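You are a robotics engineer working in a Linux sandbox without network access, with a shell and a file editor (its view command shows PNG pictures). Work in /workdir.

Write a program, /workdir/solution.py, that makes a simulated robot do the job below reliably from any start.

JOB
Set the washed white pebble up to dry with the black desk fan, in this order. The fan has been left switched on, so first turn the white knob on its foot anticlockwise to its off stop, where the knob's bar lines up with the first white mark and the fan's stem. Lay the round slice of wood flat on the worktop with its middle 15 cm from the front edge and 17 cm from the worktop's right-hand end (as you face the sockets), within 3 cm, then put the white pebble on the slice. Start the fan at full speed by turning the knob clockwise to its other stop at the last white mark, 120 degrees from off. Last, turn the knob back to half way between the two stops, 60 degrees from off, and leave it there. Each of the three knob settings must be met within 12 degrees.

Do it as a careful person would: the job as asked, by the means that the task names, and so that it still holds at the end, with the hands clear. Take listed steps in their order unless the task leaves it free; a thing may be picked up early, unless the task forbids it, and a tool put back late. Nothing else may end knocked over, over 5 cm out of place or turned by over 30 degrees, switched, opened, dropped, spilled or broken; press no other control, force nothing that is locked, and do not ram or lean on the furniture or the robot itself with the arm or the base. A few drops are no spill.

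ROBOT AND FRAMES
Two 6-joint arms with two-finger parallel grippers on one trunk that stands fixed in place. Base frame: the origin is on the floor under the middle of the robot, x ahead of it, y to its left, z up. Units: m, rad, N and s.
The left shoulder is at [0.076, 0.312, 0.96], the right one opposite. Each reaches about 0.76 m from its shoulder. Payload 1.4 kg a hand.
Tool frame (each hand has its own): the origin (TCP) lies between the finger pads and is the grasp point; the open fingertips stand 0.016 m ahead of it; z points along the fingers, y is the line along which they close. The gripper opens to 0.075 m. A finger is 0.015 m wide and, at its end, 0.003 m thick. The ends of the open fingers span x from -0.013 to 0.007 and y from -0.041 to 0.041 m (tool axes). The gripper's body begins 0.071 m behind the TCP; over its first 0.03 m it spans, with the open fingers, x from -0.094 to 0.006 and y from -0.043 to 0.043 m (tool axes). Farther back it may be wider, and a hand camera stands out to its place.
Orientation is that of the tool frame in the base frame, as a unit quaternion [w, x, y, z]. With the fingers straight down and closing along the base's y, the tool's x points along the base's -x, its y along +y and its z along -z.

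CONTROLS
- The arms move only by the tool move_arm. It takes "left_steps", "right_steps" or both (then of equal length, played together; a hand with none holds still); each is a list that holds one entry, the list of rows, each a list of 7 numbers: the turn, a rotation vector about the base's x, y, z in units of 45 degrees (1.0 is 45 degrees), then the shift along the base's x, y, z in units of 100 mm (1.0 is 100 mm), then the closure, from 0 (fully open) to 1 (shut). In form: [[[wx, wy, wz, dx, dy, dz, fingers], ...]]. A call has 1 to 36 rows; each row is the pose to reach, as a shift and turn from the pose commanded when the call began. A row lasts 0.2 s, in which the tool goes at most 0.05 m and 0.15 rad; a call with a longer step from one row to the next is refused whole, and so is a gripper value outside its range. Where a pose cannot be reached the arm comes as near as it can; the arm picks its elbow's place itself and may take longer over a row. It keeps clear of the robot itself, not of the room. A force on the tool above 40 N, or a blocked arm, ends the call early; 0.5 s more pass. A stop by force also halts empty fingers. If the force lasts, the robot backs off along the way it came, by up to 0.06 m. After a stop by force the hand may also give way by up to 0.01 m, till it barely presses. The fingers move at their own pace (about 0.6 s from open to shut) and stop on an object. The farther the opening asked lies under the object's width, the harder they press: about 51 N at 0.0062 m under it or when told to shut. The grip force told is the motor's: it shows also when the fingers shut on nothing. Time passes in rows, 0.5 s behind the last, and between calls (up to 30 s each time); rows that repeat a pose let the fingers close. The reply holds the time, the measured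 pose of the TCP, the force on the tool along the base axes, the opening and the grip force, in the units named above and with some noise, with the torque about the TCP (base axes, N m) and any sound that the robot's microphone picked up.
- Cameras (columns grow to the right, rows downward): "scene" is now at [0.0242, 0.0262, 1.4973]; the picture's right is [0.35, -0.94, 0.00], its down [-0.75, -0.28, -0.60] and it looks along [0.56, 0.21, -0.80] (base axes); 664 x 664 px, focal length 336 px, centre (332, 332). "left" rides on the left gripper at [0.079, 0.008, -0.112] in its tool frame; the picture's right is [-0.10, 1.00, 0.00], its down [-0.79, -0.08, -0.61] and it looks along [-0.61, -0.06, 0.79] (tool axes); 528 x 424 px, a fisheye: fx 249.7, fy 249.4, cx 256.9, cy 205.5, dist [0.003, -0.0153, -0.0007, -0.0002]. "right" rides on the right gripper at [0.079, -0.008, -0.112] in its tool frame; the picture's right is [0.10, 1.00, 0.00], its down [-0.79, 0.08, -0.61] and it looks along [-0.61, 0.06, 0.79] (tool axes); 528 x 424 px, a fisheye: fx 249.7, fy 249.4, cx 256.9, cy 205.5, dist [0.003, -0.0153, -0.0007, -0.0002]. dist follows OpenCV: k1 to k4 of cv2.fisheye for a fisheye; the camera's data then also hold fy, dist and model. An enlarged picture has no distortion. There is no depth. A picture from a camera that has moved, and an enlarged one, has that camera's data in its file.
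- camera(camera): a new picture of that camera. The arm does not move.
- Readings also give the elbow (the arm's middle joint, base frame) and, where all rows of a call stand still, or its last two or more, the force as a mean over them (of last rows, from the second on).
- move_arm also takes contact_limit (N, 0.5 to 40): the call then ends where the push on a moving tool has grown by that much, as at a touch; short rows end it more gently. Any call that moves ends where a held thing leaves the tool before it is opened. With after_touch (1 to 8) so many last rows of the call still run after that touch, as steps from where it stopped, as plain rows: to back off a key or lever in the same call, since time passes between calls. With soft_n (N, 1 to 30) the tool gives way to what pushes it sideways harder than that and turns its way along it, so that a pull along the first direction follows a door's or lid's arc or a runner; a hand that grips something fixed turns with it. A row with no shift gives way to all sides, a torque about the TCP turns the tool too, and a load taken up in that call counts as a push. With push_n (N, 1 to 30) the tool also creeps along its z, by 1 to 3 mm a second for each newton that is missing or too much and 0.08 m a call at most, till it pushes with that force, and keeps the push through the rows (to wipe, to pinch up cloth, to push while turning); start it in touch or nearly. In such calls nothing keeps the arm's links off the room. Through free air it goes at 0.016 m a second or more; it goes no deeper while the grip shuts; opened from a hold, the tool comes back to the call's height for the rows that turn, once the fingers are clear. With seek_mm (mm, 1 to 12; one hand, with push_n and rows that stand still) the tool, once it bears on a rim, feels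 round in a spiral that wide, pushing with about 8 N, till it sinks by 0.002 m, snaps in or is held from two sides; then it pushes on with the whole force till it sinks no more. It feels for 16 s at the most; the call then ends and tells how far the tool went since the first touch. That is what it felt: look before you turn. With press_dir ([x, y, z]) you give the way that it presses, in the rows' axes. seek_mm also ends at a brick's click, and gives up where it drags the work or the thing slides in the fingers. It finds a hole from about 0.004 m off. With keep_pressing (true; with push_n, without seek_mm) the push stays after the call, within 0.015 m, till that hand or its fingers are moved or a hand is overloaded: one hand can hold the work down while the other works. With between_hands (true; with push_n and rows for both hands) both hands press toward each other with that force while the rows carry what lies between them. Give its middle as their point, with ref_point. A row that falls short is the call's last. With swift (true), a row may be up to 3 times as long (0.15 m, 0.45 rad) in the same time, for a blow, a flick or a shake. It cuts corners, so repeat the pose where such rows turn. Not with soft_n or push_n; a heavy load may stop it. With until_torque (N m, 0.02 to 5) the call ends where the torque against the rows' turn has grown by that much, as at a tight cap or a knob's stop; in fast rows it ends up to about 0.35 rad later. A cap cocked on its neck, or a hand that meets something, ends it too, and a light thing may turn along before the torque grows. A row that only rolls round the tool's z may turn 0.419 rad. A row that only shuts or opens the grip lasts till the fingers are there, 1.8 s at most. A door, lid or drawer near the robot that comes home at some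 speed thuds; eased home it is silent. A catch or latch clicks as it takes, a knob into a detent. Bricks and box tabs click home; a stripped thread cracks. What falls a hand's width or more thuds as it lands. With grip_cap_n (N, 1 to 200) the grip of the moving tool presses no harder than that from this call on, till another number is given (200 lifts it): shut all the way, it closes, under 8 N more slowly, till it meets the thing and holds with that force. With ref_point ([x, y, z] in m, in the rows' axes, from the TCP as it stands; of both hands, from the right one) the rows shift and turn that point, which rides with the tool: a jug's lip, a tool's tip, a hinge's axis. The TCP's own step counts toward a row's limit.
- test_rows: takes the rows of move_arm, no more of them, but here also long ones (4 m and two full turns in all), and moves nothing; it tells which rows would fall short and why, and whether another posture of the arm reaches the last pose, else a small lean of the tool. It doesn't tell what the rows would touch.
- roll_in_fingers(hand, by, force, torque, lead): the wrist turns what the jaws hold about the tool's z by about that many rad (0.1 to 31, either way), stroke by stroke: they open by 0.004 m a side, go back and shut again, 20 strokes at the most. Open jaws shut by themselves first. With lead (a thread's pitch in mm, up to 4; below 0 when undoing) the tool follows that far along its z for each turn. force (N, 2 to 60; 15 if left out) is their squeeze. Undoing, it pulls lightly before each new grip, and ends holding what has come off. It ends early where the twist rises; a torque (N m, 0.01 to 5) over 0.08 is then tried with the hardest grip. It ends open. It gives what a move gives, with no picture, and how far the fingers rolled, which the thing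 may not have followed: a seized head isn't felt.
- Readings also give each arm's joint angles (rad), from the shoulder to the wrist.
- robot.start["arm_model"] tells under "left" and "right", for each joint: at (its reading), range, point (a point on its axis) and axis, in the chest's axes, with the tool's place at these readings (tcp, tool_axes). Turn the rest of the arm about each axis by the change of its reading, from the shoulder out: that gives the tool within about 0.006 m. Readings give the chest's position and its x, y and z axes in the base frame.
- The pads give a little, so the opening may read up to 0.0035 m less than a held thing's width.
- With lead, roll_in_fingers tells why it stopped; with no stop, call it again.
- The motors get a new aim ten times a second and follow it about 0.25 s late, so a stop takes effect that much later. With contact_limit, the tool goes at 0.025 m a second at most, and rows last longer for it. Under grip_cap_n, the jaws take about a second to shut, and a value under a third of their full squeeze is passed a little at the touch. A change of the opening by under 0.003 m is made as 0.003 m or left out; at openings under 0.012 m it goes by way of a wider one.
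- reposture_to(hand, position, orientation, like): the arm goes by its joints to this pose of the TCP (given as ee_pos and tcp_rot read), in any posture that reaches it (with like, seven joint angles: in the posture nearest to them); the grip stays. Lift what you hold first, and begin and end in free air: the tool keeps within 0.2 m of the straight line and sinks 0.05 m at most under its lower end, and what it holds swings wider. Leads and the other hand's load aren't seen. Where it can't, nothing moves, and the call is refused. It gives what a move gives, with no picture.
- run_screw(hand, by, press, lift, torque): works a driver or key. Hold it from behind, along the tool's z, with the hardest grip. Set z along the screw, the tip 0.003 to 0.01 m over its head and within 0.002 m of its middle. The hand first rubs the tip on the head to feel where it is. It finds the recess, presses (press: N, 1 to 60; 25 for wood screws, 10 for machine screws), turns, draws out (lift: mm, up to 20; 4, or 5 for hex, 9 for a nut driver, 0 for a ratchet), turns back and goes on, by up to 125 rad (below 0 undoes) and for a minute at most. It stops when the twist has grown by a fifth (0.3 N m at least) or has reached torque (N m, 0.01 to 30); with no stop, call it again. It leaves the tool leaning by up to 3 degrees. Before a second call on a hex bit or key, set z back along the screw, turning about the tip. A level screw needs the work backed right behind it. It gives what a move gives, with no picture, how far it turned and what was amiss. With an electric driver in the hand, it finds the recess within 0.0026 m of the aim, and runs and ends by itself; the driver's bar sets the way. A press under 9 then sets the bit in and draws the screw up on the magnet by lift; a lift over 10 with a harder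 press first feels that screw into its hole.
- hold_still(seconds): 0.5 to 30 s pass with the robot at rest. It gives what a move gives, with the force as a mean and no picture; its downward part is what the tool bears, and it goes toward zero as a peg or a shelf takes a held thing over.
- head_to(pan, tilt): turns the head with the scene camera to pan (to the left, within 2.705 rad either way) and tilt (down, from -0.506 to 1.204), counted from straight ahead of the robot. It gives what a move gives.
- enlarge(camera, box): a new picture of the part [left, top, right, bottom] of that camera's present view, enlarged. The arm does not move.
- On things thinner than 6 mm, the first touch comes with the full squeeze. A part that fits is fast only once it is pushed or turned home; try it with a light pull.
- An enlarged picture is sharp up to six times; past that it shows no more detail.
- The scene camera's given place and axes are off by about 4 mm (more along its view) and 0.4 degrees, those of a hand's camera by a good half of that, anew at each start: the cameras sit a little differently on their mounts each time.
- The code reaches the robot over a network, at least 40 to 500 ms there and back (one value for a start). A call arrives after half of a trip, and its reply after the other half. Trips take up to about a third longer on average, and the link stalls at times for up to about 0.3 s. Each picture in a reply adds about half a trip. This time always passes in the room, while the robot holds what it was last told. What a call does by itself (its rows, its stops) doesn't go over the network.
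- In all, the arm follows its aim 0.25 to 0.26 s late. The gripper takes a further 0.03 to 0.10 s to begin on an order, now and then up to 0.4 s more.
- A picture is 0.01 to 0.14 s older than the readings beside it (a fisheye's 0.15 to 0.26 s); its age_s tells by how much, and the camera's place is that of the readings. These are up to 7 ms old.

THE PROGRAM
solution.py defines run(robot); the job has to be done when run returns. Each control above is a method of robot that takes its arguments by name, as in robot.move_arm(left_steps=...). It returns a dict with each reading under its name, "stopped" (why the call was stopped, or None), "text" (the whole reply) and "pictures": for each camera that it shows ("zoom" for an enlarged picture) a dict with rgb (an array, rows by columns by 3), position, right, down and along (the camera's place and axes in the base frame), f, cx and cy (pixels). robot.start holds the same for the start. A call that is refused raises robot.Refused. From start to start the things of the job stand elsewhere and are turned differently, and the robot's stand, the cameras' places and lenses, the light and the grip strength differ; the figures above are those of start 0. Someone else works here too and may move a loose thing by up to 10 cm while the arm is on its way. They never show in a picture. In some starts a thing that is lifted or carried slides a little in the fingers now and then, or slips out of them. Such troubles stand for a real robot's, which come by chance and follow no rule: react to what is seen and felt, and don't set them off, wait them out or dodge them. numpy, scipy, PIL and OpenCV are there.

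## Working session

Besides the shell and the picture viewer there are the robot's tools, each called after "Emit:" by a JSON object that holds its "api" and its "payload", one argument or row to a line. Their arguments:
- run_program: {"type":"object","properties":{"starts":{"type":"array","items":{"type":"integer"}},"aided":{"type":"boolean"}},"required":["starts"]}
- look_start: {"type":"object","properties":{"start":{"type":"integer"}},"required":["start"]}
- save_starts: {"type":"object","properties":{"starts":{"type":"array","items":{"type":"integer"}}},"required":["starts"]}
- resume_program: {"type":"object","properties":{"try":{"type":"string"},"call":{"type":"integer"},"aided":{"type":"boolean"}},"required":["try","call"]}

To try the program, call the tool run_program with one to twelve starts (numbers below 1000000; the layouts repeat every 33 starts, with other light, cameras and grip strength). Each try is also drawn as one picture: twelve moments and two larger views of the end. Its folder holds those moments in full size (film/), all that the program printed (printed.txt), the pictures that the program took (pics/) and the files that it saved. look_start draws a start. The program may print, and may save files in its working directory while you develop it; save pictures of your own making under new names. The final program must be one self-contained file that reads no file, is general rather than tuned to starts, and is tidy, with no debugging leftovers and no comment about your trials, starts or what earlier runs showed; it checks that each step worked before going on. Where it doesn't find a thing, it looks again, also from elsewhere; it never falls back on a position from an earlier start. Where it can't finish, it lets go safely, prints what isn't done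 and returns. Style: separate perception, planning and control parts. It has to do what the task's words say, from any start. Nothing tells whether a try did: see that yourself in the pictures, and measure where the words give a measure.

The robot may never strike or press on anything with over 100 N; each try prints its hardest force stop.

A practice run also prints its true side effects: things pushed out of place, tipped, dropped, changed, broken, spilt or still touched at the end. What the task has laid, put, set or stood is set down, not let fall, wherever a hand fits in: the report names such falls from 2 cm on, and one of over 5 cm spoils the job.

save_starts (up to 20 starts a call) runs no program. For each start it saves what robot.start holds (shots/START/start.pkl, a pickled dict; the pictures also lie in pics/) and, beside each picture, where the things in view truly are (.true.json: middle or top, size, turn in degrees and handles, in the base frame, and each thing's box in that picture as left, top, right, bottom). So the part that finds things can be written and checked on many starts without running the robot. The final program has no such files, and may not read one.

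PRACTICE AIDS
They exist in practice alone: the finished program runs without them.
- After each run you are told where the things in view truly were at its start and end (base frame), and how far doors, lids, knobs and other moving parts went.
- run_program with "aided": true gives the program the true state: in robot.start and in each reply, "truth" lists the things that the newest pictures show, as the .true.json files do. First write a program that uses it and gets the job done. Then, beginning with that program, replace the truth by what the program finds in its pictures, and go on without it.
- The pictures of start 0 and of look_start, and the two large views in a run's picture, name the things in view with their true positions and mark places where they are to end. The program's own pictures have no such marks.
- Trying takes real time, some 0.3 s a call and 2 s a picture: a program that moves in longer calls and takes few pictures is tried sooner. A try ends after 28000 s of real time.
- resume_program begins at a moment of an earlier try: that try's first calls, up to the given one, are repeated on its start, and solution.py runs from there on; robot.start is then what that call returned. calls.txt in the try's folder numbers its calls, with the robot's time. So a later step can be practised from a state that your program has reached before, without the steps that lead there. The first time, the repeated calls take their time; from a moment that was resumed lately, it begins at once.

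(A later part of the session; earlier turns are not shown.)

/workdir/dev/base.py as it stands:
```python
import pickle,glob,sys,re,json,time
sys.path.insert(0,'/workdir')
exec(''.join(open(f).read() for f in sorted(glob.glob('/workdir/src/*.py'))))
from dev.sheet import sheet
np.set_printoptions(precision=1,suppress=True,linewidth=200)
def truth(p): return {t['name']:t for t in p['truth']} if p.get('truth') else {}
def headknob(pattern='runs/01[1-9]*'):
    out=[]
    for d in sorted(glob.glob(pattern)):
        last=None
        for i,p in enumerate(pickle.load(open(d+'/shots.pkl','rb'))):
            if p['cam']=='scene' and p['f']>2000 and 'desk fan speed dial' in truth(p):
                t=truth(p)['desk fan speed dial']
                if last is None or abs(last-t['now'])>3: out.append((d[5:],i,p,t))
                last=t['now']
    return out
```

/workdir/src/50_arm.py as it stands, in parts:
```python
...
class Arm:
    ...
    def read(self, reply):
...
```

```bash
cd /workdir && ls runs | tail -60 | tr '\n' ' '; echo; ls runs/030_start34 runs/030_start34/film; cat dev/log.py; cat dev/e9.py; cat dev/e11.py; cat dev/t7.py; cat dev/ms.sh
```

```text
017_start3 018_start0 018_start1 019_start0 019_start1 019_start12 019_start17 019_start19 019_start5 020_start12 020_start19 020_start3 020_start5 021_start10 021_start19 021_start6 022_start11 022_start13 022_start19 022_start7 022_start8 022_start9 023_start14 023_start15 023_start16 023_start17 023_start18 023_start20 023_start21 023_start22 024_start23 024_start24 024_start25 025_start26 025_start27 025_start28 025_start29 025_start30 025_start31 025_start32 026_start31 027_start31 028_start19 028_start24 028_start30 028_start31 028_start6 029_start24 030_start34 030_start35 030_start36 030_start37 030_start38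 030_start39 030_start40 030_start41 030_start42 030_start43 030_start44 030_start45 
runs/030_start34:
calls.txt
film
film.png
log.txt
pics
printed.txt
shots.pkl
solution.py

runs/030_start34/film:
00_0s.png
01_18s.png
02_43s.png
03_65s.png
04_94s.png
05_134s.png
06_158s.png
07_198s.png
08_249s.png
09_313s.png
10_380s.png
11_429s.png


# ---- practice-only logging
import pickle as _pk, sys
np.set_printoptions(precision=1, suppress=True, linewidth=200)
_SH = []; _F = {}; _TR = {}; _LOG = open('log.txt', 'w', buffering=1)
def _log(*a): print(*a, file=_LOG)
class _Spy:
    def __init__(s, r): s._r = r; s.start = r.start; s.Refused = r.Refused; s._note(r.start)
    def _note(s, r):
        for k in ('left', 'right'): _F[k] = np.array(r.get(k + '_contact_force', _F.get(k)))
        for t in r.get('truth', []): _TR[t['name']] = t
    def __getattr__(s, n):
        def f(**k):
            r = getattr(s._r, n)(**k); s._note(r)
            for c, p in r['pictures'].items():
                _SH.append(dict(p, cam=k.get('camera'), truth=r.get('truth'))); _log(f'  pic {len(_SH)-1} {n} {k.get("camera")}')
            ex = [l for l in r['text'].split('\n') if l.startswith(('heard', 'stopped')) or 'out of reach' in l or 'slip' in l or 'left the' in l]
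            if ex: _log('  !!', ex)
            return r
        return f
def _wrap(cls, name, after):
    old = getattr(cls, name)
    def new(s, *a, **k):
        r = old(s, *a, **k); after(s, r, *a, **k); return r
    setattr(cls, name, new)
def _dq(s):
    a, b = s.chain.nearest(*s.aim, s.joints, 0)[0], s.chain.nearest(s.position, s.axes, s.joints, 0)[0]
    return None if a is None or b is None else np.round((a - b) * 1000).astype(int)
def _dial(): return _TR.get('desk fan speed dial', {}).get('now')
_wrap(Arm, 'play', lambda s, r, *a, **k: _log('  mv', s.side[0], s.position / MM, 'lag', (s.aim[0] - s.position) / MM, 'dq', _dq(s), 'F', _F.get(s.side), 'gap', s.gap, 'dial', _dial()))
_wrap(Arm, 'sight_fingertips', lambda s, r: _log('TIP', s.tip_error / MM))
def _kl(s, r, *a):
    t = s.arm.on_hand(TIP_CORNERS) - s.knob.foot; e, n = level(-s.knob.angle), level(90*DEG-s.knob.angle)
    _log('KNOB seen %.0f %.2f true' % (s.knob.angle / DEG, s.knob.support), _dial(), 'foot', s.knob.foot / MM, 'a', t @ e / MM, 'b', t @ n / MM, 'h %.1f' % (t[:, 2].mean() / MM))
_wrap(KnobTurner, 'look', _kl); _wrap(KnobTurner, 'approach', _kl)
_wrap(KnobTurner, 'stroke', lambda s, r, a, b: _log('STROKE from %.0f by %.0f -> true' % (a / DEG, b / DEG), _dial()))
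_wrap(Head, 'see_knob', lambda s, r: _log('HEAD %.1f %.2f true' % ((r + s.ahead) / DEG, s.knob.support), _dial(), s.knob.foot / MM))
def _tp(n): return np.array(_TR[n]['centre']) / MM if n in _TR else None
_wrap(Head, 'see_things', lambda s, r: _log('THINGS', r[0] / MM, r[1] / MM, 'goal', s.goal / MM, 'true', _tp('wood plaque'), _tp('white quartz pebble')))
def _spy_fn(name):
    old = globals()[name]
    def new(*a, **k):
        r = old(*a, **k); _log('SEE', name, r and (r.by_level / MM, r.by_width / MM), 'true', _tp('wood plaque'), _tp('white quartz pebble')); return r
    globals()[name] = new
for _n in ('find_slice', 'find_pebble'): _spy_fn(_n)
def _h(h): return '%s h%.0f p%.0f' % ('r' if h.chain.points[0][1] < 0 else 'l', h.heading / DEG, h.pitch / DEG)
_wrap(Planner, 'draw', lambda s, r, *a: r and _log('PLAN draw', _h(r[0]), 'to', r[1][:2] / MM, 'leeway', a[3] / MM))
_wrap(Planner, 'carry', lambda s, r, *a: r and sys._getframe(2).f_code.co_name == 'carry_pebble' and _log('PLAN carry', _h(r[0]), '->', _h(r[1]), a[1][:2] / MM))
_run = run
def run(robot):
    try: _run(_Spy(robot))
    finally: _pk.dump(_SH, open('shots.pkl', 'wb'))
_wrap(Mover, 'line_up', lambda s, r, *a: _log('CONFIRM', r, 'error', s.error / MM))
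_wrap(Mover, 'seen_near', lambda s, r, e, *a: _log('NEAR', r if r is None else (r - e) / MM))
_wrap(Mover, 'is_nested', lambda s, r, *a: _log('NEST', r, 'true', _tp('wood plaque')))
_wrap(Mover, 'touch_down', lambda s, r, *a: _log('TOUCH error', s.error / MM))
_wrap(KnobFinder, 'find', lambda s, r, g, reach, *a, **k: reach > 0.01 and abs(reach - 0.015) > 1e-6 and _log('FIND reach %.0f' % (reach / MM), (r.foot - g.foot) / MM, 'lean', r.lean / DEG, 'angle %.0f support %.2f' % (r.angle / DEG, r.support)))
_wrap(Arm, 'renew_aim', lambda s, r: _log('RENEW', s.side, (s.aim[0] - s.position) / MM, _dq(s)))


def run(robot):
    job = Job(robot); job.left.park(); job.right.park(); job.head = Head(robot)
    m = Mover([job.left, job.right], job.head); k = int(robot.start['left_ee_pos'][0] * 1e4) % 4
    job.arrange()
    for off in ([(0.03, 0), (0, 0.045), (-0.035, -0.02)], [(-0.03, 0), (0.0, -0.04), (0.04, 0.03)])[k % 2]:
        w, p = job.head.see_things(); _log('PLAN inject', off)
        m.carry_pebble(p, w + (*off, 0)); job.arrange()
    job.head.goal = job.head.goal + (-0.03, 0.06, 0); _log('PLAN inject goal')
    job.arrange()

def _do(self):
    self.left.park(); self.right.park(); self.head = Head(self.robot); self.arrange()
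Job.do = _do
exec(open('dev/base.py').read())
s=pickle.load(open('shots/0/start.pkl','rb')); C=[Chain(s,k) for k in ('left','right')]
def sim(K,w,p):
    W=Worktop(K+(-0.365,-0.17,-0.036),0.); G=W.point(.15,.17); P=Planner(C,W,K); n=''
    for _ in range(5):
        if distance(w,G)<.005: break
        sp=P.spare_place(w,p,G)
        for lw,at in ((0,p),(15,p),(15,sp),(35,p),(35,sp),(60,p)):
            d=P.draw(w,G,at,lw*MM)
            if d: break
        else: return n+'X'
        if at is p: w=d[1]; n+='lr'[d[0].chain is C[1]]+(str(lw) if lw else '')
        else:
            p=sp; n+='P'
    if not P.carry(p,G): n+='pX'
    return n
if sys.argv[1]=='starts':
    for i in range(33):
        T={t['name']:t for t in json.load(open(f'shots/{i}/pics/000_scene.true.json'))['things']}; t=time.time()
        K=np.array(T['desk fan speed dial']['pivot']); w,p=(np.array(T[k]['centre']) for k in ('wood plaque','white quartz pebble'))
        print(i,np.round((w-K)[:2]/MM).astype(int),sim(K,w,p),'%.0fs'%(time.time()-t),end=' | ',flush=True)
else:
  for K in eval(sys.argv[1]):
    K=np.array([*K,0.946]); p=K+(-0.105,0.2,-.02); print(K*1000)
    for x in (-0.1,-0.15):
        print('%5.2f'%x,*['%9s'%('.' if distance(K+(x,y,0),p)<.078 else sim(K,K+(x,y,-.024),p)) for y in (0.28,0.12,0.04)],flush=True)
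    W=Worktop(K+(-0.365,-0.17,-0.036),0.); G=W.point(.15,.17); P=Planner(C,W,K)
    for x in (0.0,-0.03,-0.06,-0.1,-0.2):
        R=[P.carry(K+(x,y,-.02),G) for y in (0.34,0.3,0.25,0.2,0.15,0.1,0.05)]
        print('peb %5.2f'%x,*['%7s'%('%s%d/%d'%('lr'[r[0].chain is C[1]],round(r[0].pitch/DEG),P.room(r[0],K+(x,y,0))/MM) if r else 'X') for r,y in zip(R,(0.34,0.3,0.25,0.2,0.15,0.1,0.05))],flush=True)
for d in runs/$1_*; do echo "== $d"; grep "^THINGS\|^NEST False\|^NEAR\|^CONFIRM\|^TOUCH\|^PLAN\|!!" $d/log.txt | grep -v "heard: click" | sed 's/the force on the tool passed its limit/F/; s/\. \+/ /g; s/  */ /g; s/ 922 \]/]/; s/ 916\.\]/]/; s/ 910 \]/]/' | cut -c1-130; done
```

```bash
cd /workdir && cat runs/030_start34/printed.txt | head -150; ls -d runs/015_* runs/016_*
```

```text
Done: the pebble lies on the slice before the fan, which runs at half speed.
runs/015_start0
runs/015_start1
runs/016_start0
runs/016_start1
```

```bash
cd /workdir && sh dev/ms.sh 030 | sed -n '/start34/,/start35/p' | head -90; cat runs/030_start34/calls.txt | head -130 | cut -c1-150 | awk 'NR%1==0' | sed -n 50,130p
```

```text
== runs/030_start34
THINGS [483.8 114.5] [596.7 89.6 926.5] goal [ 489.5 -126.8] true [493 114] [606 86 926.]
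PLAN draw l h24 p42 to [458.6 98.1] leeway 0.0
NEAR [1.9 5 0 ]
NEAR None
CONFIRM False error [1.9 5 0 ]
THINGS [512.7 192] [596.6 89.6 926.5] goal [ 489.5 -126.8] true [523 192] [606 86 926.]
PLAN draw l h0 p37 to [428.4 143 ] leeway 60.0
NEAR [ 0.2 6.5 -0.1]
NEAR [2 0.7 0 ]
CONFIRM True error [ 0.2 6.5 -0.1]
TOUCH error [ 0.2 6.5 -2.4]
THINGS [413.9 146.5] [596.7 89.6 926.5] goal [ 489.5 -126.8] true [423 146] [606 86 926.]
PLAN draw r h72 p49 to [459.2 -36.9] leeway 15.0
NEAR [12.6 1 0.9]
NEAR [ 0.6 -0.1 2.1]
CONFIRM True error [12.6 1 0.9]
TOUCH error [12.6 1 2.8]
THINGS [457.6 -39.1] [596.7 89.6 926.5] goal [ 489.5 -126.8] true [465 -40] [606 86 926.]
PLAN draw r h96 p37 to [ 489.5 -126.8] leeway 0.0
NEAR [8 1 0.4]
NEAR [ 1.7 -1.1 -0.1]
CONFIRM True error [8 1 0.4]
TOUCH error [8 1 1.3]
THINGS [ 486.7 -130.1] [596.7 89.6 926.5] goal [ 489.5 -126.8] true [ 494 -132] [606 86 926.]
PLAN carry l h-21 p46 -> l h-45 p46 [ 486.7 -130.1]
NEAR [3.2 6.6 0 ]
NEAR [-0.4 -0.9 -0.5]
CONFIRM True error [3.2 6.6 0 ]
TOUCH error [ 3.2 6.6 -2.6]
TOUCH error [ 3.2 6.6 -0.7]
THINGS [ 487.6 -126.9] [ 494.5 -197.8 926.5] goal [ 489.5 -126.8] true [ 495 -129] [ 503 -203 926.]
PLAN carry r h13 p37 -> r h22 p37 [ 487.6 -126.9]
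NEAR [ 8 -4.2 0 ]
NEAR [-0.5 1.7 -1.4]
CONFIRM True error [ 8 -4.2 0 ]
TOUCH error [ 8 -4.2 8.5]
TOUCH error [ 8 -4.2 9.2]
THINGS [ 487.4 -123.9] [ 491.3 -123.3 938.5] goal [ 489.5 -126.8] true [ 495 -125] [ 500 -127 938.]
THINGS [ 487.5 -123.9] [ 491.2 -123.3 938.5] goal [ 489.5 -126.8] true [ 495 -125] [ 500 -127 938.]
== runs/030_start35
50 53.7 s move_arm
51 54.9 s move_arm
52 56.0 s move_arm
53 57.2 s move_arm
54 58.4 s move_arm
55 59.4 s move_arm
56 60.5 s move_arm
57 61.5 s move_arm
58 62.7 s move_arm
59 63.6 s move_arm
60 64.8 s move_arm
61 66.6 s move_arm
62 68.4 s move_arm
63 69.6 s move_arm
64 69.6 s enlarge
65 71.1 s move_arm
66 72.9 s move_arm
67 76.1 s move_arm
68 76.1 s enlarge
69 83.3 s move_arm
70 88.5 s move_arm
71 88.6 s camera
72 92.5 s move_arm
73 92.5 s camera
74 93.8 s move_arm
75 96.9 s move_arm
76 101.3 s move_arm
77 101.4 s enlarge
78 117.6 s move_arm
79 122.4 s move_arm
80 122.4 s camera
81 126.3 s move_arm
82 126.3 s camera
83 130.0 s move_arm
84 131.4 s move_arm
85 132.4 s move_arm
86 133.5 s move_arm
87 134.7 s move_arm
88 134.8 s camera
89 136.6 s move_arm
90 137.5 s move_arm
91 137.6 s camera
92 139.4 s move_arm
93 139.5 s camera
94 141.3 s move_arm
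95 142.8 s move_arm
96 145.2 s move_arm
97 149.6 s move_arm
98 149.7 s enlarge
99 154.2 s move_arm
100 158.4 s move_arm
101 158.4 s camera
102 162.3 s move_arm
103 162.3 s camera
104 166.0 s move_arm
105 167.3 s move_arm
106 168.3 s move_arm
107 169.5 s move_arm
108 170.7 s move_arm
109 170.7 s camera
110 172.3 s move_arm
111 173.3 s move_arm
112 174.2 s move_arm
113 175.2 s move_arm
114 175.3 s camera
115 176.9 s move_arm
116 178.1 s move_arm
117 178.1 s camera
118 179.7 s move_arm
119 179.8 s camera
120 181.4 s move_arm
121 181.5 s camera
122 183.1 s move_arm
123 184.6 s move_arm
124 186.6 s move_arm
125 189.8 s move_arm
126 189.8 s enlarge
127 193.6 s move_arm
128 198.0 s move_arm
129 198.1 s camera
130 201.9 s move_arm
```

```bash
cd /workdir && diff <(cat runs/015_start0/solution.py) <(cat runs/016_start0/solution.py) | head -80; tail -70 runs/016_start0/solution.py; cat runs/016_start0/printed.txt | head -60
```

```text
968,971c968,979
<     M.slide(w,H.goal,p)
<     w,p=H.see_things()
<     M.carry(p,w)
<     w,p=H.see_things()
---
>     M.come_over(w,H.goal,1.0); arm=M.arm
>     T=lambda: np.array(_TR['wood plaque']['centre'])
>     for press,step,d in ((25,15,(0,-60,0)),(25,4,(0,60,0)),(45,15,(0,-60,0)),(45,4,(0,60,0)),(35,8,(0,-60,0)),(35,8,(-40,0,0)),(35,8,(40,0,0))):
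>         w=T(); d=np.array(d)*MM
>         arm.settle(*M.pose(w-0.15*d,0.04))
>         arm.move(arm.aim[0]-UP*(0.04-0.012+press*MM),step=0.012)
>         arm.picture(); s0,t0=T(),arm.position.copy(); o=[]
>         for k in range(2):
>             arm.shift(d/2,step=step*MM); arm.picture()
>             o+=[(arm.position-t0)/MM,(T()-s0)[:2]/MM]
>         print(press,step,'z',round(t0[2]/MM),'F',arm.force,*o)
>         arm.move(arm.position+UP*0.04); arm.picture()
        self.leave()


def run(robot):
    arms=[Arm(robot,'left'),Arm(robot,'right')]
    for a in arms: a.park()
    H=Head(robot); M=Mover(arms,H)
    w,p=H.see_things()
    M.come_over(w,H.goal,1.0); arm=M.arm
    T=lambda: np.array(_TR['wood plaque']['centre'])
    for press,step,d in ((25,15,(0,-60,0)),(25,4,(0,60,0)),(45,15,(0,-60,0)),(45,4,(0,60,0)),(35,8,(0,-60,0)),(35,8,(-40,0,0)),(35,8,(40,0,0))):
        w=T(); d=np.array(d)*MM
        arm.settle(*M.pose(w-0.15*d,0.04))
        arm.move(arm.aim[0]-UP*(0.04-0.012+press*MM),step=0.012)
        arm.picture(); s0,t0=T(),arm.position.copy(); o=[]
        for k in range(2):
            arm.shift(d/2,step=step*MM); arm.picture()
            o+=[(arm.position-t0)/MM,(T()-s0)[:2]/MM]
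        print(press,step,'z',round(t0[2]/MM),'F',arm.force,*o)
        arm.move(arm.position+UP*0.04); arm.picture()


# ---- practice-only logging
import pickle as _pk
np.set_printoptions(precision=1, suppress=True, linewidth=200)
_SH = []; _TR = {}; _LOG = open('log.txt', 'w', buffering=1)
def _log(*a): print(*a, file=_LOG)
class _Spy:
    def __init__(s, r): s._r = r; s.start = r.start; s.Refused = r.Refused; s._note(r.start)
    def _note(s, r):
        for t in r.get('truth', []): _TR[t['name']] = t
    def __getattr__(s, n):
        def f(**k):
            r = getattr(s._r, n)(**k); s._note(r)
            for c, p in r['pictures'].items():
                _SH.append(dict(p, cam=k.get('camera'), truth=r.get('truth'))); _log(f'  pic {len(_SH)-1} {n} {k.get("camera")}')
            ex = [l for l in r['text'].split('\n') if l.startswith(('heard', 'stopped')) or 'out of reach' in l or 'slip' in l or 'left the' in l]
            if ex: _log('  !!', ex)
            return r
        return f
def _wrap(cls, name, after):
    old = getattr(cls, name)
    def new(s, *a, **k):
        r = old(s, *a, **k); after(s, r, *a, **k); return r
    setattr(cls, name, new)
def _dq(s):
    a, b = s.chain.solve(*s.aim, s.joints), s.chain.solve(s.position, s.axes, s.joints)
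    return None if a is None or b is None else np.round((a - b) * 1000).astype(int)
def _dial(): return _TR.get('desk fan speed dial', {}).get('now')
_wrap(Arm, 'play', lambda s, r, *a, **k: _log('  mv', s.side[0], s.position / MM, 'lag', (s.aim[0] - s.position) / MM, 'dq', _dq(s), 'F', s.force, 'gap', s.gap, 'dial', _dial()))
_wrap(Arm, 'sight_fingertips', lambda s, r: _log('TIP', r, s.tip_error / MM))
def _kl(s, r, *a):
    t = s.arm.on_hand(TIP_CORNERS) - s.knob.foot; e, n = level(-s.knob.angle), level(90*DEG-s.knob.angle)
    _log('KNOB seen %.0f %.2f true' % (s.knob.angle / DEG, s.knob.support), _dial(), 'foot', s.knob.foot / MM, 'a', t @ e / MM, 'b', t @ n / MM, 'h %.1f' % (t[:, 2].mean() / MM))
_wrap(KnobTurner, 'look', _kl); _wrap(KnobTurner, 'approach', _kl)
_wrap(KnobTurner, 'stroke', lambda s, r, a, b: _log('STROKE from %.0f by %.0f -> true' % (a / DEG, b / DEG), _dial()))
_wrap(Head, 'see_knob', lambda s, r: _log('HEAD %.1f %.2f true' % ((r + s.ahead) / DEG, s.knob.support), _dial(), s.knob.foot / MM))
def _tp(n): return np.array(_TR[n]['centre']) / MM if n in _TR else None
_wrap(Head, 'see_things', lambda s, r: _log('THINGS', r[0] / MM, r[1] / MM, 'goal', s.goal / MM, 'true', _tp('wood plaque'), _tp('white quartz pebble')))
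def _spy_fn(name):
    old = globals()[name]
    def new(*a, **k):
        r = old(*a, **k); _log('SEE', name, None if r is None else np.array(r) / MM, 'true', _tp('wood plaque'), _tp('white quartz pebble')); return r
    globals()[name] = new
for _n in ('find_slice', 'find_pebble'): _spy_fn(_n)
_wrap(Mover, 'come_over', lambda s, r, *a: _log('OVER', s.arm.side, 'pitch %.0f' % (s.reach.pitch / DEG)))
_run = run
def run(robot):
    try: _run(_Spy(robot))
    finally: _pk.dump(_SH, open('shots.pkl', 'wb'))
25 15 z 940 F [-0.9  3.8  5. ] [  3.4 -20.7  -0.2] [ 3. -9.] [  5.5 -51.2   0.2] [  5. -26.]
25 4 z 940 F [ 1.9 -2.9  4.5] [ 5.4 15.5  0.1] [0. 1.] [ 9.9 48.  -0.1] [2. 8.]
45 15 z 939 F [-1.2  1.2  3.5] [  0.5 -34.3   0. ] [0. 0.] [ -6.2 -60.5  -9.7] [-2.  2.]
45 4 z 939 F [ 1.5 -1.5  7. ] [12.5 29.1  0.3] [1. 0.] [  3.3  61.5 -11. ] [-4. -3.]
35 8 z 940 F [-1.4  4.5  5.5] [  5.2 -17.1  -0.5] [ 1. -3.] [  7.7 -48.5  -0.2] [  2. -18.]
35 8 z 940 F [3.8 0.3 6.1] [-3.7 -1.9  0.5] [ 0. -1.] [-23.3  -1.9   0.3] [-6.  0.]
35 8 z 940 F [-5.6  0.3  5. ] [18.4 -2.7  0.1] [ 8. -2.] [35.6 -2.3  0.1] [16. -2.]
```

View /workdir/runs/030_start34/film.png

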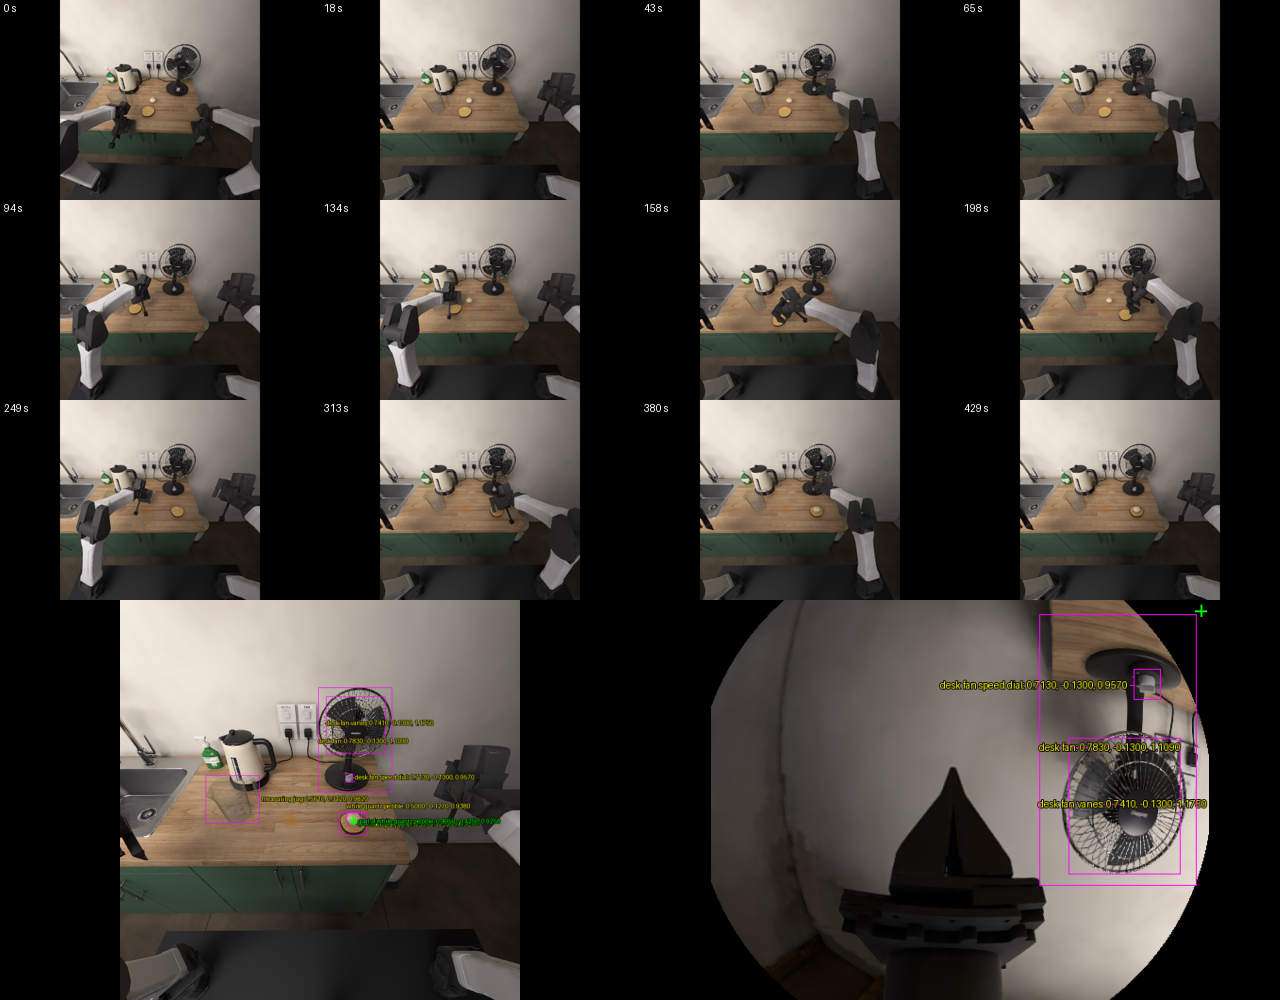

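```bash
cd /workdir && cat dev/base.py; cat src/40_chain.py; cat > dev/t17.py <<'E'
exec(open('dev/base.py').read())
R=[]
for i in range(33):
    T={t['name']:t for t in json.load(open(f'shots/{i}/pics/000_scene.true.json'))['things']}
    K=np.array(T['desk fan speed dial']['pivot']); w,p=(np.array(T[k]['centre']) for k in ('wood plaque','white quartz pebble'))
    J=T.get('measuring jug'); G=[t for n,t in T.items() if 'spot' in n]
    if i==0: print(T.keys(), J, G)
    print(i, np.round(K[:2]*1000), np.round((w-K)[:2]*1000), np.round((p-K)[:2]*1000), J and np.round((np.array(J['centre'])-K)[:2]*1000), J and J.get('turn'), J and J.get('size'))
E
python dev/t17.py
```

```text
import pickle,glob,sys,re,json,time
sys.path.insert(0,'/workdir')
exec(''.join(open(f).read() for f in sorted(glob.glob('/workdir/src/*.py'))))
from dev.sheet import sheet
np.set_printoptions(precision=1,suppress=True,linewidth=200)
def truth(p): return {t['name']:t for t in p['truth']} if p.get('truth') else {}
def headknob(pattern='runs/01[1-9]*'):
    out=[]
    for d in sorted(glob.glob(pattern)):
        last=None
        for i,p in enumerate(pickle.load(open(d+'/shots.pkl','rb'))):
            if p['cam']=='scene' and p['f']>2000 and 'desk fan speed dial' in truth(p):
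                t=truth(p)['desk fan speed dial']
                if last is None or abs(last-t['now'])>3: out.append((d[5:],i,p,t))
                last=t['now']
    return out
# ------------------------------------------------------------------ planning

class Chain:
    """An arm's joints, from the robot's own model."""

    def __init__(self, start, side):
        model = start["arm_model"][side]
        chest = np.array(start["chest position"])
        self.used = np.linalg.norm(model["axis"], axis=1) > 0.5
        self.at, self.limits, points, axes = (np.array(model[k])[self.used] for k in ("at", "range", "point", "axis"))
        self.points = points + chest
        self.axes = axes / np.linalg.norm(axes, axis=1, keepdims=True)
        self.tcp = model["tcp"] + chest
        self.tool = Rotation.from_matrix(np.transpose(model["tool_axes"])).as_matrix()
        self.limits[2, 0] = 0.2

    def forward(self, joints):
        """The tool's position and axes, and the Jacobian."""
        rotation, shift, points, axes = np.eye(3), np.zeros(3), [], []
        for point, axis, angle in zip(self.points, self.axes, joints - self.at):
            points.append(rotation @ point + shift)
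            axes.append(rotation @ axis)
            step = turn(axis * angle)
            rotation, shift = rotation @ step, shift + rotation @ (point - step @ point)
        position = rotation @ self.tcp + shift
        return position, rotation @ self.tool, np.vstack([np.cross(axes, position - points).T, np.transpose(axes)])

    def nearest(self, position, axes, joints, margin=0.04):
        """Joint angles, near the given ones, that come nearest to a pose; and whether they reach it."""
        low, high = self.limits[:, 0] + margin, self.limits[:, 1] - margin
        joints, weights, tried = np.clip(joints, low, high), np.array([1, 1, 1, 0.1, 0.1, 0.1]), []
        while True:
            at, tool, jacobian = self.forward(joints)
            error = weights * np.r_[position - at, cv2.Rodrigues(axes @ tool.T)[0].ravel()]
            tried.append((np.linalg.norm(error), joints))
            if tried[-1][0] < 2e-5:
                return joints, True
            if len(tried) > 3 and tried[-1][0] > 0.95 * tried[-4][0]:
                return min(tried, key=lambda entry: entry[0])[1], False
            jacobian = weights[:, None] * jacobian
            free = np.ones(len(joints), bool)
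            for _ in range(2):
                step = (jacobian * free).T @ np.linalg.solve(jacobian * free @ jacobian.T + 1e-5 * np.eye(6), error)
                free &= np.where(step < 0, joints > low, joints < high)
            joints = np.clip(joints + step * min(1, 0.3 / (np.abs(step).max() + 1e-9)), low, high)

    def within_reach(self, start, poses, joints):
        """A path from a start, with its poses brought within reach and its steps kept short."""
        path = [start]
        for pose in poses:
            joints, reached = self.nearest(*pose, joints)
            path += between(path[-1], pose if reached else self.forward(joints)[:2], 0.045, 0.14)
        return path[1:]

    def heading_to(self, point):
        """The heading of the plane in which the arm reaches for a point."""
        return heading_of(point - self.points[0])

    def leaning(self, position, axes, direction, distance, force):
        """The aim that takes the tool a distance on against a force.

        The arm is stiff along its reach and soft across it.  What is asked
        across it is left to the first joint, and where the push goes mainly
        that way the reach is hardly changed, lest the tool skid.
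        """
        reach = position - self.points[0]
        along = level(heading_of(reach))
        sideways = (direction @ np.cross(UP, along)) * (distance + 7 * MM * force)
        swing = turn(UP * sideways / (reach @ along))
        reach = reach + along * (direction @ along) ** 3 * (distance + 1.2 * MM * force)
        return self.points[0] + swing @ reach, swing @ axes


def between(start, end, step, swing=0.12):
    """Poses at even steps along the straight way from one pose to another."""
    shift, spin = end[0] - start[0], turn_between(start[1], end[1])
    count = int(np.ceil(max(np.linalg.norm(shift) / step, np.linalg.norm(spin) / swing, 1)))
    return [(start[0] + shift * k / count, turn(spin * k / count) @ start[1]) for k in range(1, count + 1)]


dict_keys(['desk fan speed dial', 'wood plaque', 'spot before the fan', 'white quartz pebble', 'measuring jug', 'kettle switch']) {'name': 'measuring jug', 'centre': [0.478, 0.46, 0.982], 'size': [0.173, 0.12, 0.145], 'yaw': -90.0, 'tilt': 0, 'foot_top_z': [0.91, 1.055], 'handles': [[0.478, 0.38, 0.99]], 'box': [176, 220, 258, 301]} [{'name': 'spot before the fan', 'top': [0.448, 0.02, 0.91], 'size': [0.2, 0.2], 'yaw': 0.0}]
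0 [663.  20.] [-245.  169.] [-99. 199.] [-185.  440.] None [0.173, 0.12, 0.145]
1 [ 713. -130.] [-220.  244.] [-107.  216.] [-185.  440.] None [0.173, 0.12, 0.145]
2 [ 713. -130.] [-218.  228.] [-109.  225.] [-185.  440.] None [0.173, 0.12, 0.145]
3 [ 663. -180.] [-262.  258.] [-110.  197.] [-185.  440.] None [0.173, 0.12, 0.145]
4 [ 713. -130.] [-306.  192.] [-121.  174.] [-185.  440.] None [0.173, 0.12, 0.145]
5 [663. -30.] [-253.  261.] [-129.  208.] [-185.  440.] None [0.173, 0.12, 0.145]
6 [ 713. -130.] [-196.  166.] [-89. 213.] [-185.  440.] None [0.173, 0.12, 0.145]
7 [ 713. -130.] [-248.  115.] [-113.  189.] [-185.  440.] None [0.173, 0.12, 0.145]
8 [ 713. -130.] [-276.  172.] [-128.  156.] [-185.  440.] None [0.173, 0.12, 0.145]
9 [ 713. -130.] [-225.  178.] [-93. 185.] [-185.  440.] None [0.173, 0.12, 0.145]
10 [663. -30.] [-295.  253.] [-97. 227.] [-185.  440.] None [0.173, 0.12, 0.145]
11 [ 713. -130.] [-292.  143.] [-93. 205.] [-185.  440.] None [0.173, 0.12, 0.145]
12 [ 713. -130.] [-270.   89.] [-111.  151.] [-185.  440.] None [0.173, 0.12, 0.145]
13 [663. -30.] [-271.  173.] [-127.  244.] [-185.  440.] None [0.173, 0.12, 0.145]
14 [663. -30.] [-243.  163.] [-115.  161.] [-185.  440.] None [0.173, 0.12, 0.145]
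15 [663. -80.] [-258.  248.] [-85. 199.] [-185.  440.] None [0.173, 0.12, 0.145]
16 [663. -80.] [-278.  224.] [-122.  168.] [-185.  440.] None [0.173, 0.12, 0.145]
17 [663. -30.] [-168.  273.] [-113.  150.] [-185.  440.] None [0.173, 0.12, 0.145]
18 [713. -30.] [-268.   77.] [-128.  194.] [-185.  440.] None [0.173, 0.12, 0.145]
19 [663. -80.] [-313.  267.] [-120.  166.] [-185.  440.] None [0.173, 0.12, 0.145]
20 [ 713. -130.] [-261.   87.] [-102.  203.] [-185.  440.] None [0.173, 0.12, 0.145]
21 [ 713. -130.] [-280.  141.] [-93. 211.] [-185.  440.] None [0.173, 0.12, 0.145]
22 [ 713. -130.] [-244.  153.] [-124.  174.] [-185.  440.] None [0.173, 0.12, 0.145]
23 [ 713. -130.] [-211.  212.] [-94. 182.] [-185.  440.] None [0.173, 0.12, 0.145]
24 [663. -80.] [-259.  153.] [-118.  164.] [-185.  440.] None [0.173, 0.12, 0.145]
25 [663. -80.] [-285.  160.] [-102.  224.] [-185.  440.] None [0.173, 0.12, 0.145]
26 [ 713. -130.] [-248.  143.] [-109.  193.] [-185.  440.] None [0.173, 0.12, 0.145]
27 [663. -30.] [-235.   78.] [-109.  218.] [-185.  440.] None [0.173, 0.12, 0.145]
28 [663. -80.] [-233.  257.] [-102.  196.] [-185.  440.] None [0.173, 0.12, 0.145]
29 [ 663. -180.] [-201.  152.] [-90. 153.] [-185.  440.] None [0.173, 0.12, 0.145]
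30 [663. -80.] [-243.  266.] [-126.  239.] [-185.  440.] None [0.173, 0.12, 0.145]
31 [663. -30.] [-236.  144.] [-92. 188.] [-185.  440.] None [0.173, 0.12, 0.145]
32 [ 663. -130.] [-248.  164.] [-84. 182.] [-185.  440.] None [0.173, 0.12, 0.145]
```

```bash
cd /workdir && cat dev/show.py | head -20; grep -n "pic" runs/030_start34/log.txt | sed -n 1,40p | tr '\n' ';'; grep -n "PLAN\|THINGS" runs/030_start34/log.txt | head
```

```text
import sys,pickle
sys.path.insert(0,'/workdir')
from dev.sheet import sheet
S=pickle.load(open(sys.argv[1]+'/shots.pkl','rb'))
ids=[int(a) for a in sys.argv[2:]]
sheet([(i,S[i]['rgb']) for i in ids],'view/a.jpg',cols=min(3,len(ids)),size=480 if len(ids)>2 else 664)
7:  pic 0 enlarge right;8:  pic 1 enlarge right;10:  pic 2 enlarge right;12:  pic 3 camera scene;13:  pic 4 enlarge scene;15:  pic 5 enlarge scene;16:  pic 6 camera scene;17:  pic 7 enlarge scene;20:  pic 8 enlarge scene;23:  pic 9 enlarge right;26:  pic 10 enlarge right;29:  pic 11 enlarge scene;32:  pic 12 enlarge right;36:  pic 13 enlarge right;40:  pic 14 enlarge right;43:  pic 15 enlarge right;46:  pic 16 enlarge right;49:  pic 17 enlarge right;53:  pic 18 enlarge right;57:  pic 19 enlarge right;60:  pic 20 enlarge right;64:  pic 21 enlarge right;83:  pic 22 enlarge scene;88:  pic 23 enlarge scene;95:  pic 24 camera left;99:  pic 25 camera left;106:  pic 26 enlarge scene;113:  pic 27 camera left;117:  pic 28 camera left;127:  pic 29 camera left;131:  pic 30 camera left;134:  pic 31 camera left;140:  pic 32 enlarge scene;147:  pic 33 camera right;151:  pic 34 camera right;161:  pic 35 camera right;167:  pic 36 camera right;171:  pic 37 camera right;174:  pic 38 camera right;177:  pic 39 camera right;91:THINGS [483.8 114.5 922. ] [596.7  89.6 926.5] goal [ 489.5 -126.8  910.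 ] true [493. 114. 916.] [606.  86. 926.]
92:PLAN draw l h24 p42 to [458.6  98.1] leeway 0.0
109:THINGS [512.7 192.  922. ] [596.6  89.6 926.5] goal [ 489.5 -126.8  910. ] true [523. 192. 916.] [606.  86. 926.]
110:PLAN draw l h0 p37 to [428.4 143. ] leeway 60.0
143:THINGS [413.9 146.5 922. ] [596.7  89.6 926.5] goal [ 489.5 -126.8  910. ] true [423. 146. 916.] [606.  86. 926.]
144:PLAN draw r h72 p49 to [459.2 -36.9] leeway 15.0
186:THINGS [457.6 -39.1 922. ] [596.7  89.6 926.5] goal [ 489.5 -126.8  910. ] true [465. -40. 916.] [606.  86. 926.]
187:PLAN draw r h96 p37 to [ 489.5 -126.8] leeway 0.0
223:THINGS [ 486.7 -130.1  922. ] [596.7  89.6 926.5] goal [ 489.5 -126.8  910. ] true [ 494. -132.  916.] [606.  86. 926.]
224:PLAN carry l h-21 p46 -> l h-45 p46 [ 486.7 -130.1]
```

```bash
cd /workdir && python dev/show.py runs/030_start34 24 25 26 27 28 29
```

```text
(no output)
```

View /workdir/view/a.jpg

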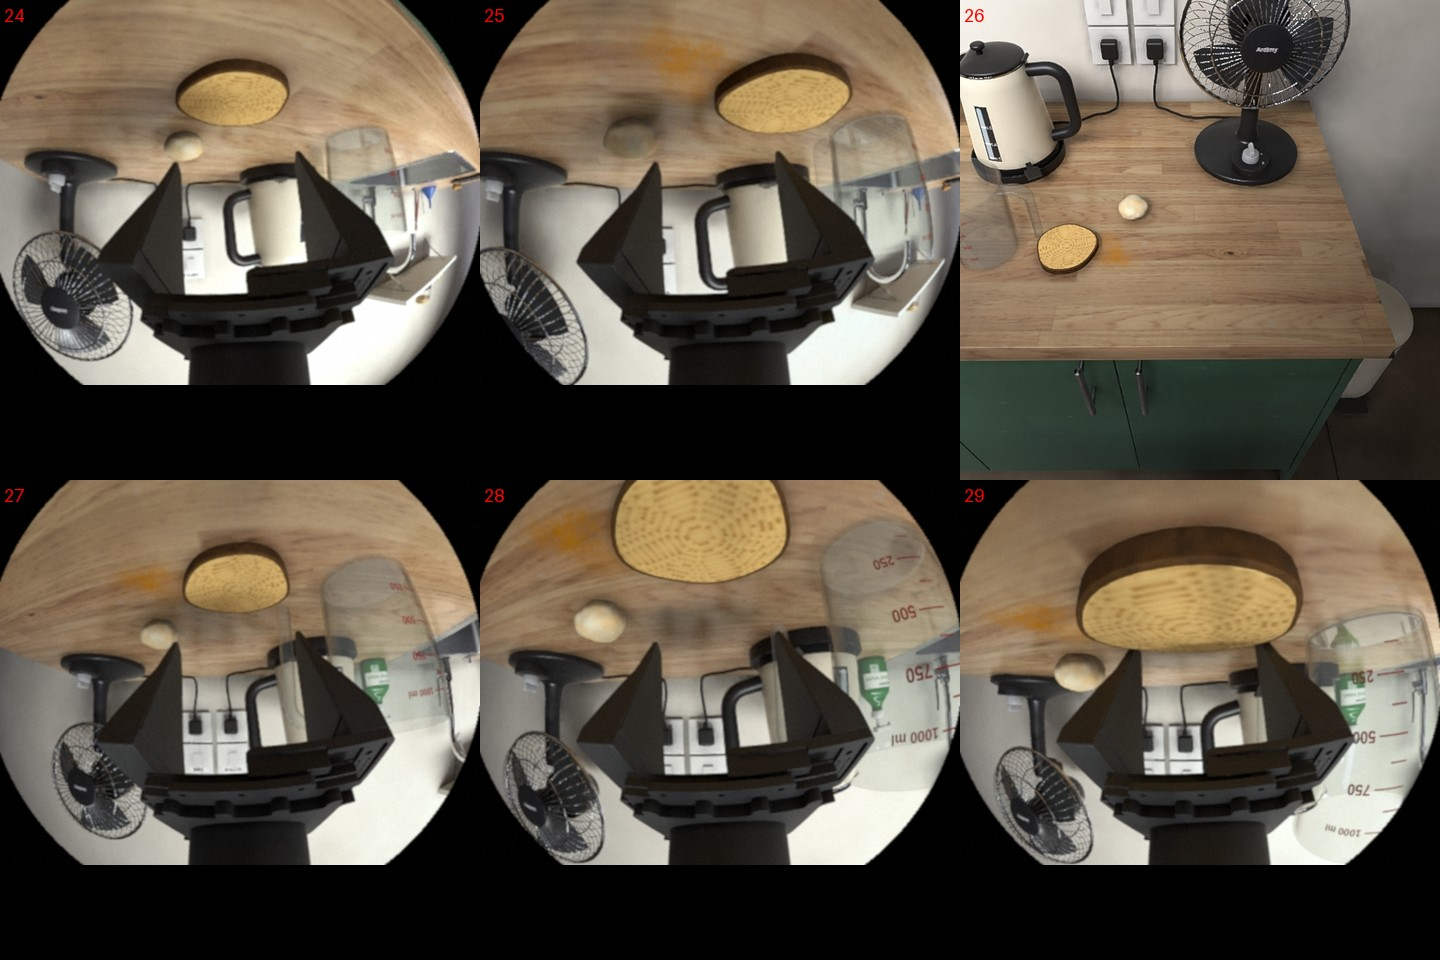

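```bash
cd /workdir && time python dev/t7.py starts
```

```text
0 [-245  169] lr 2s | 1 [-220  244] lr 2s | 2 [-218  228] lr 2s | 3 [-262  258] lrr 3s | 4 [-306  192] r 0s | 5 [-253  261] llr 2s | 6 [-196  166] r 0s | 7 [-248  115] r 0s | 8 [-276  172] r 0s | 9 [-225  178] r 0s | 10 [-295  253] lr 2s | 11 [-292  143] r 0s | 12 [-270   89] r 0s | 13 [-271  173] r 0s | 14 [-243  163] r 0s | 15 [-258  248] lr 1s | 16 [-278  224] r 0s | 17 [-168  273] l15lr 5s | 18 [-268   77] r 0s | 19 [-313  267] rr 1s | 20 [-261   87] r 0s | 21 [-280  141] r 0s | 22 [-244  153] r 0s | 23 [-211  212] lr 2s | 24 [-259  153] r 0s | 25 [-285  160] r 0s | 26 [-248  143] r 0s | 27 [-235   78] r 0s | 28 [-233  257] lr 1s | 29 [-201  152] r 0s | 30 [-243  266] llr 3s | 31 [-236  144] r 0s | 32 [-248  164] r 0s | 
real	0m32.466s
user	0m32.553s
sys	0m0.072s
```

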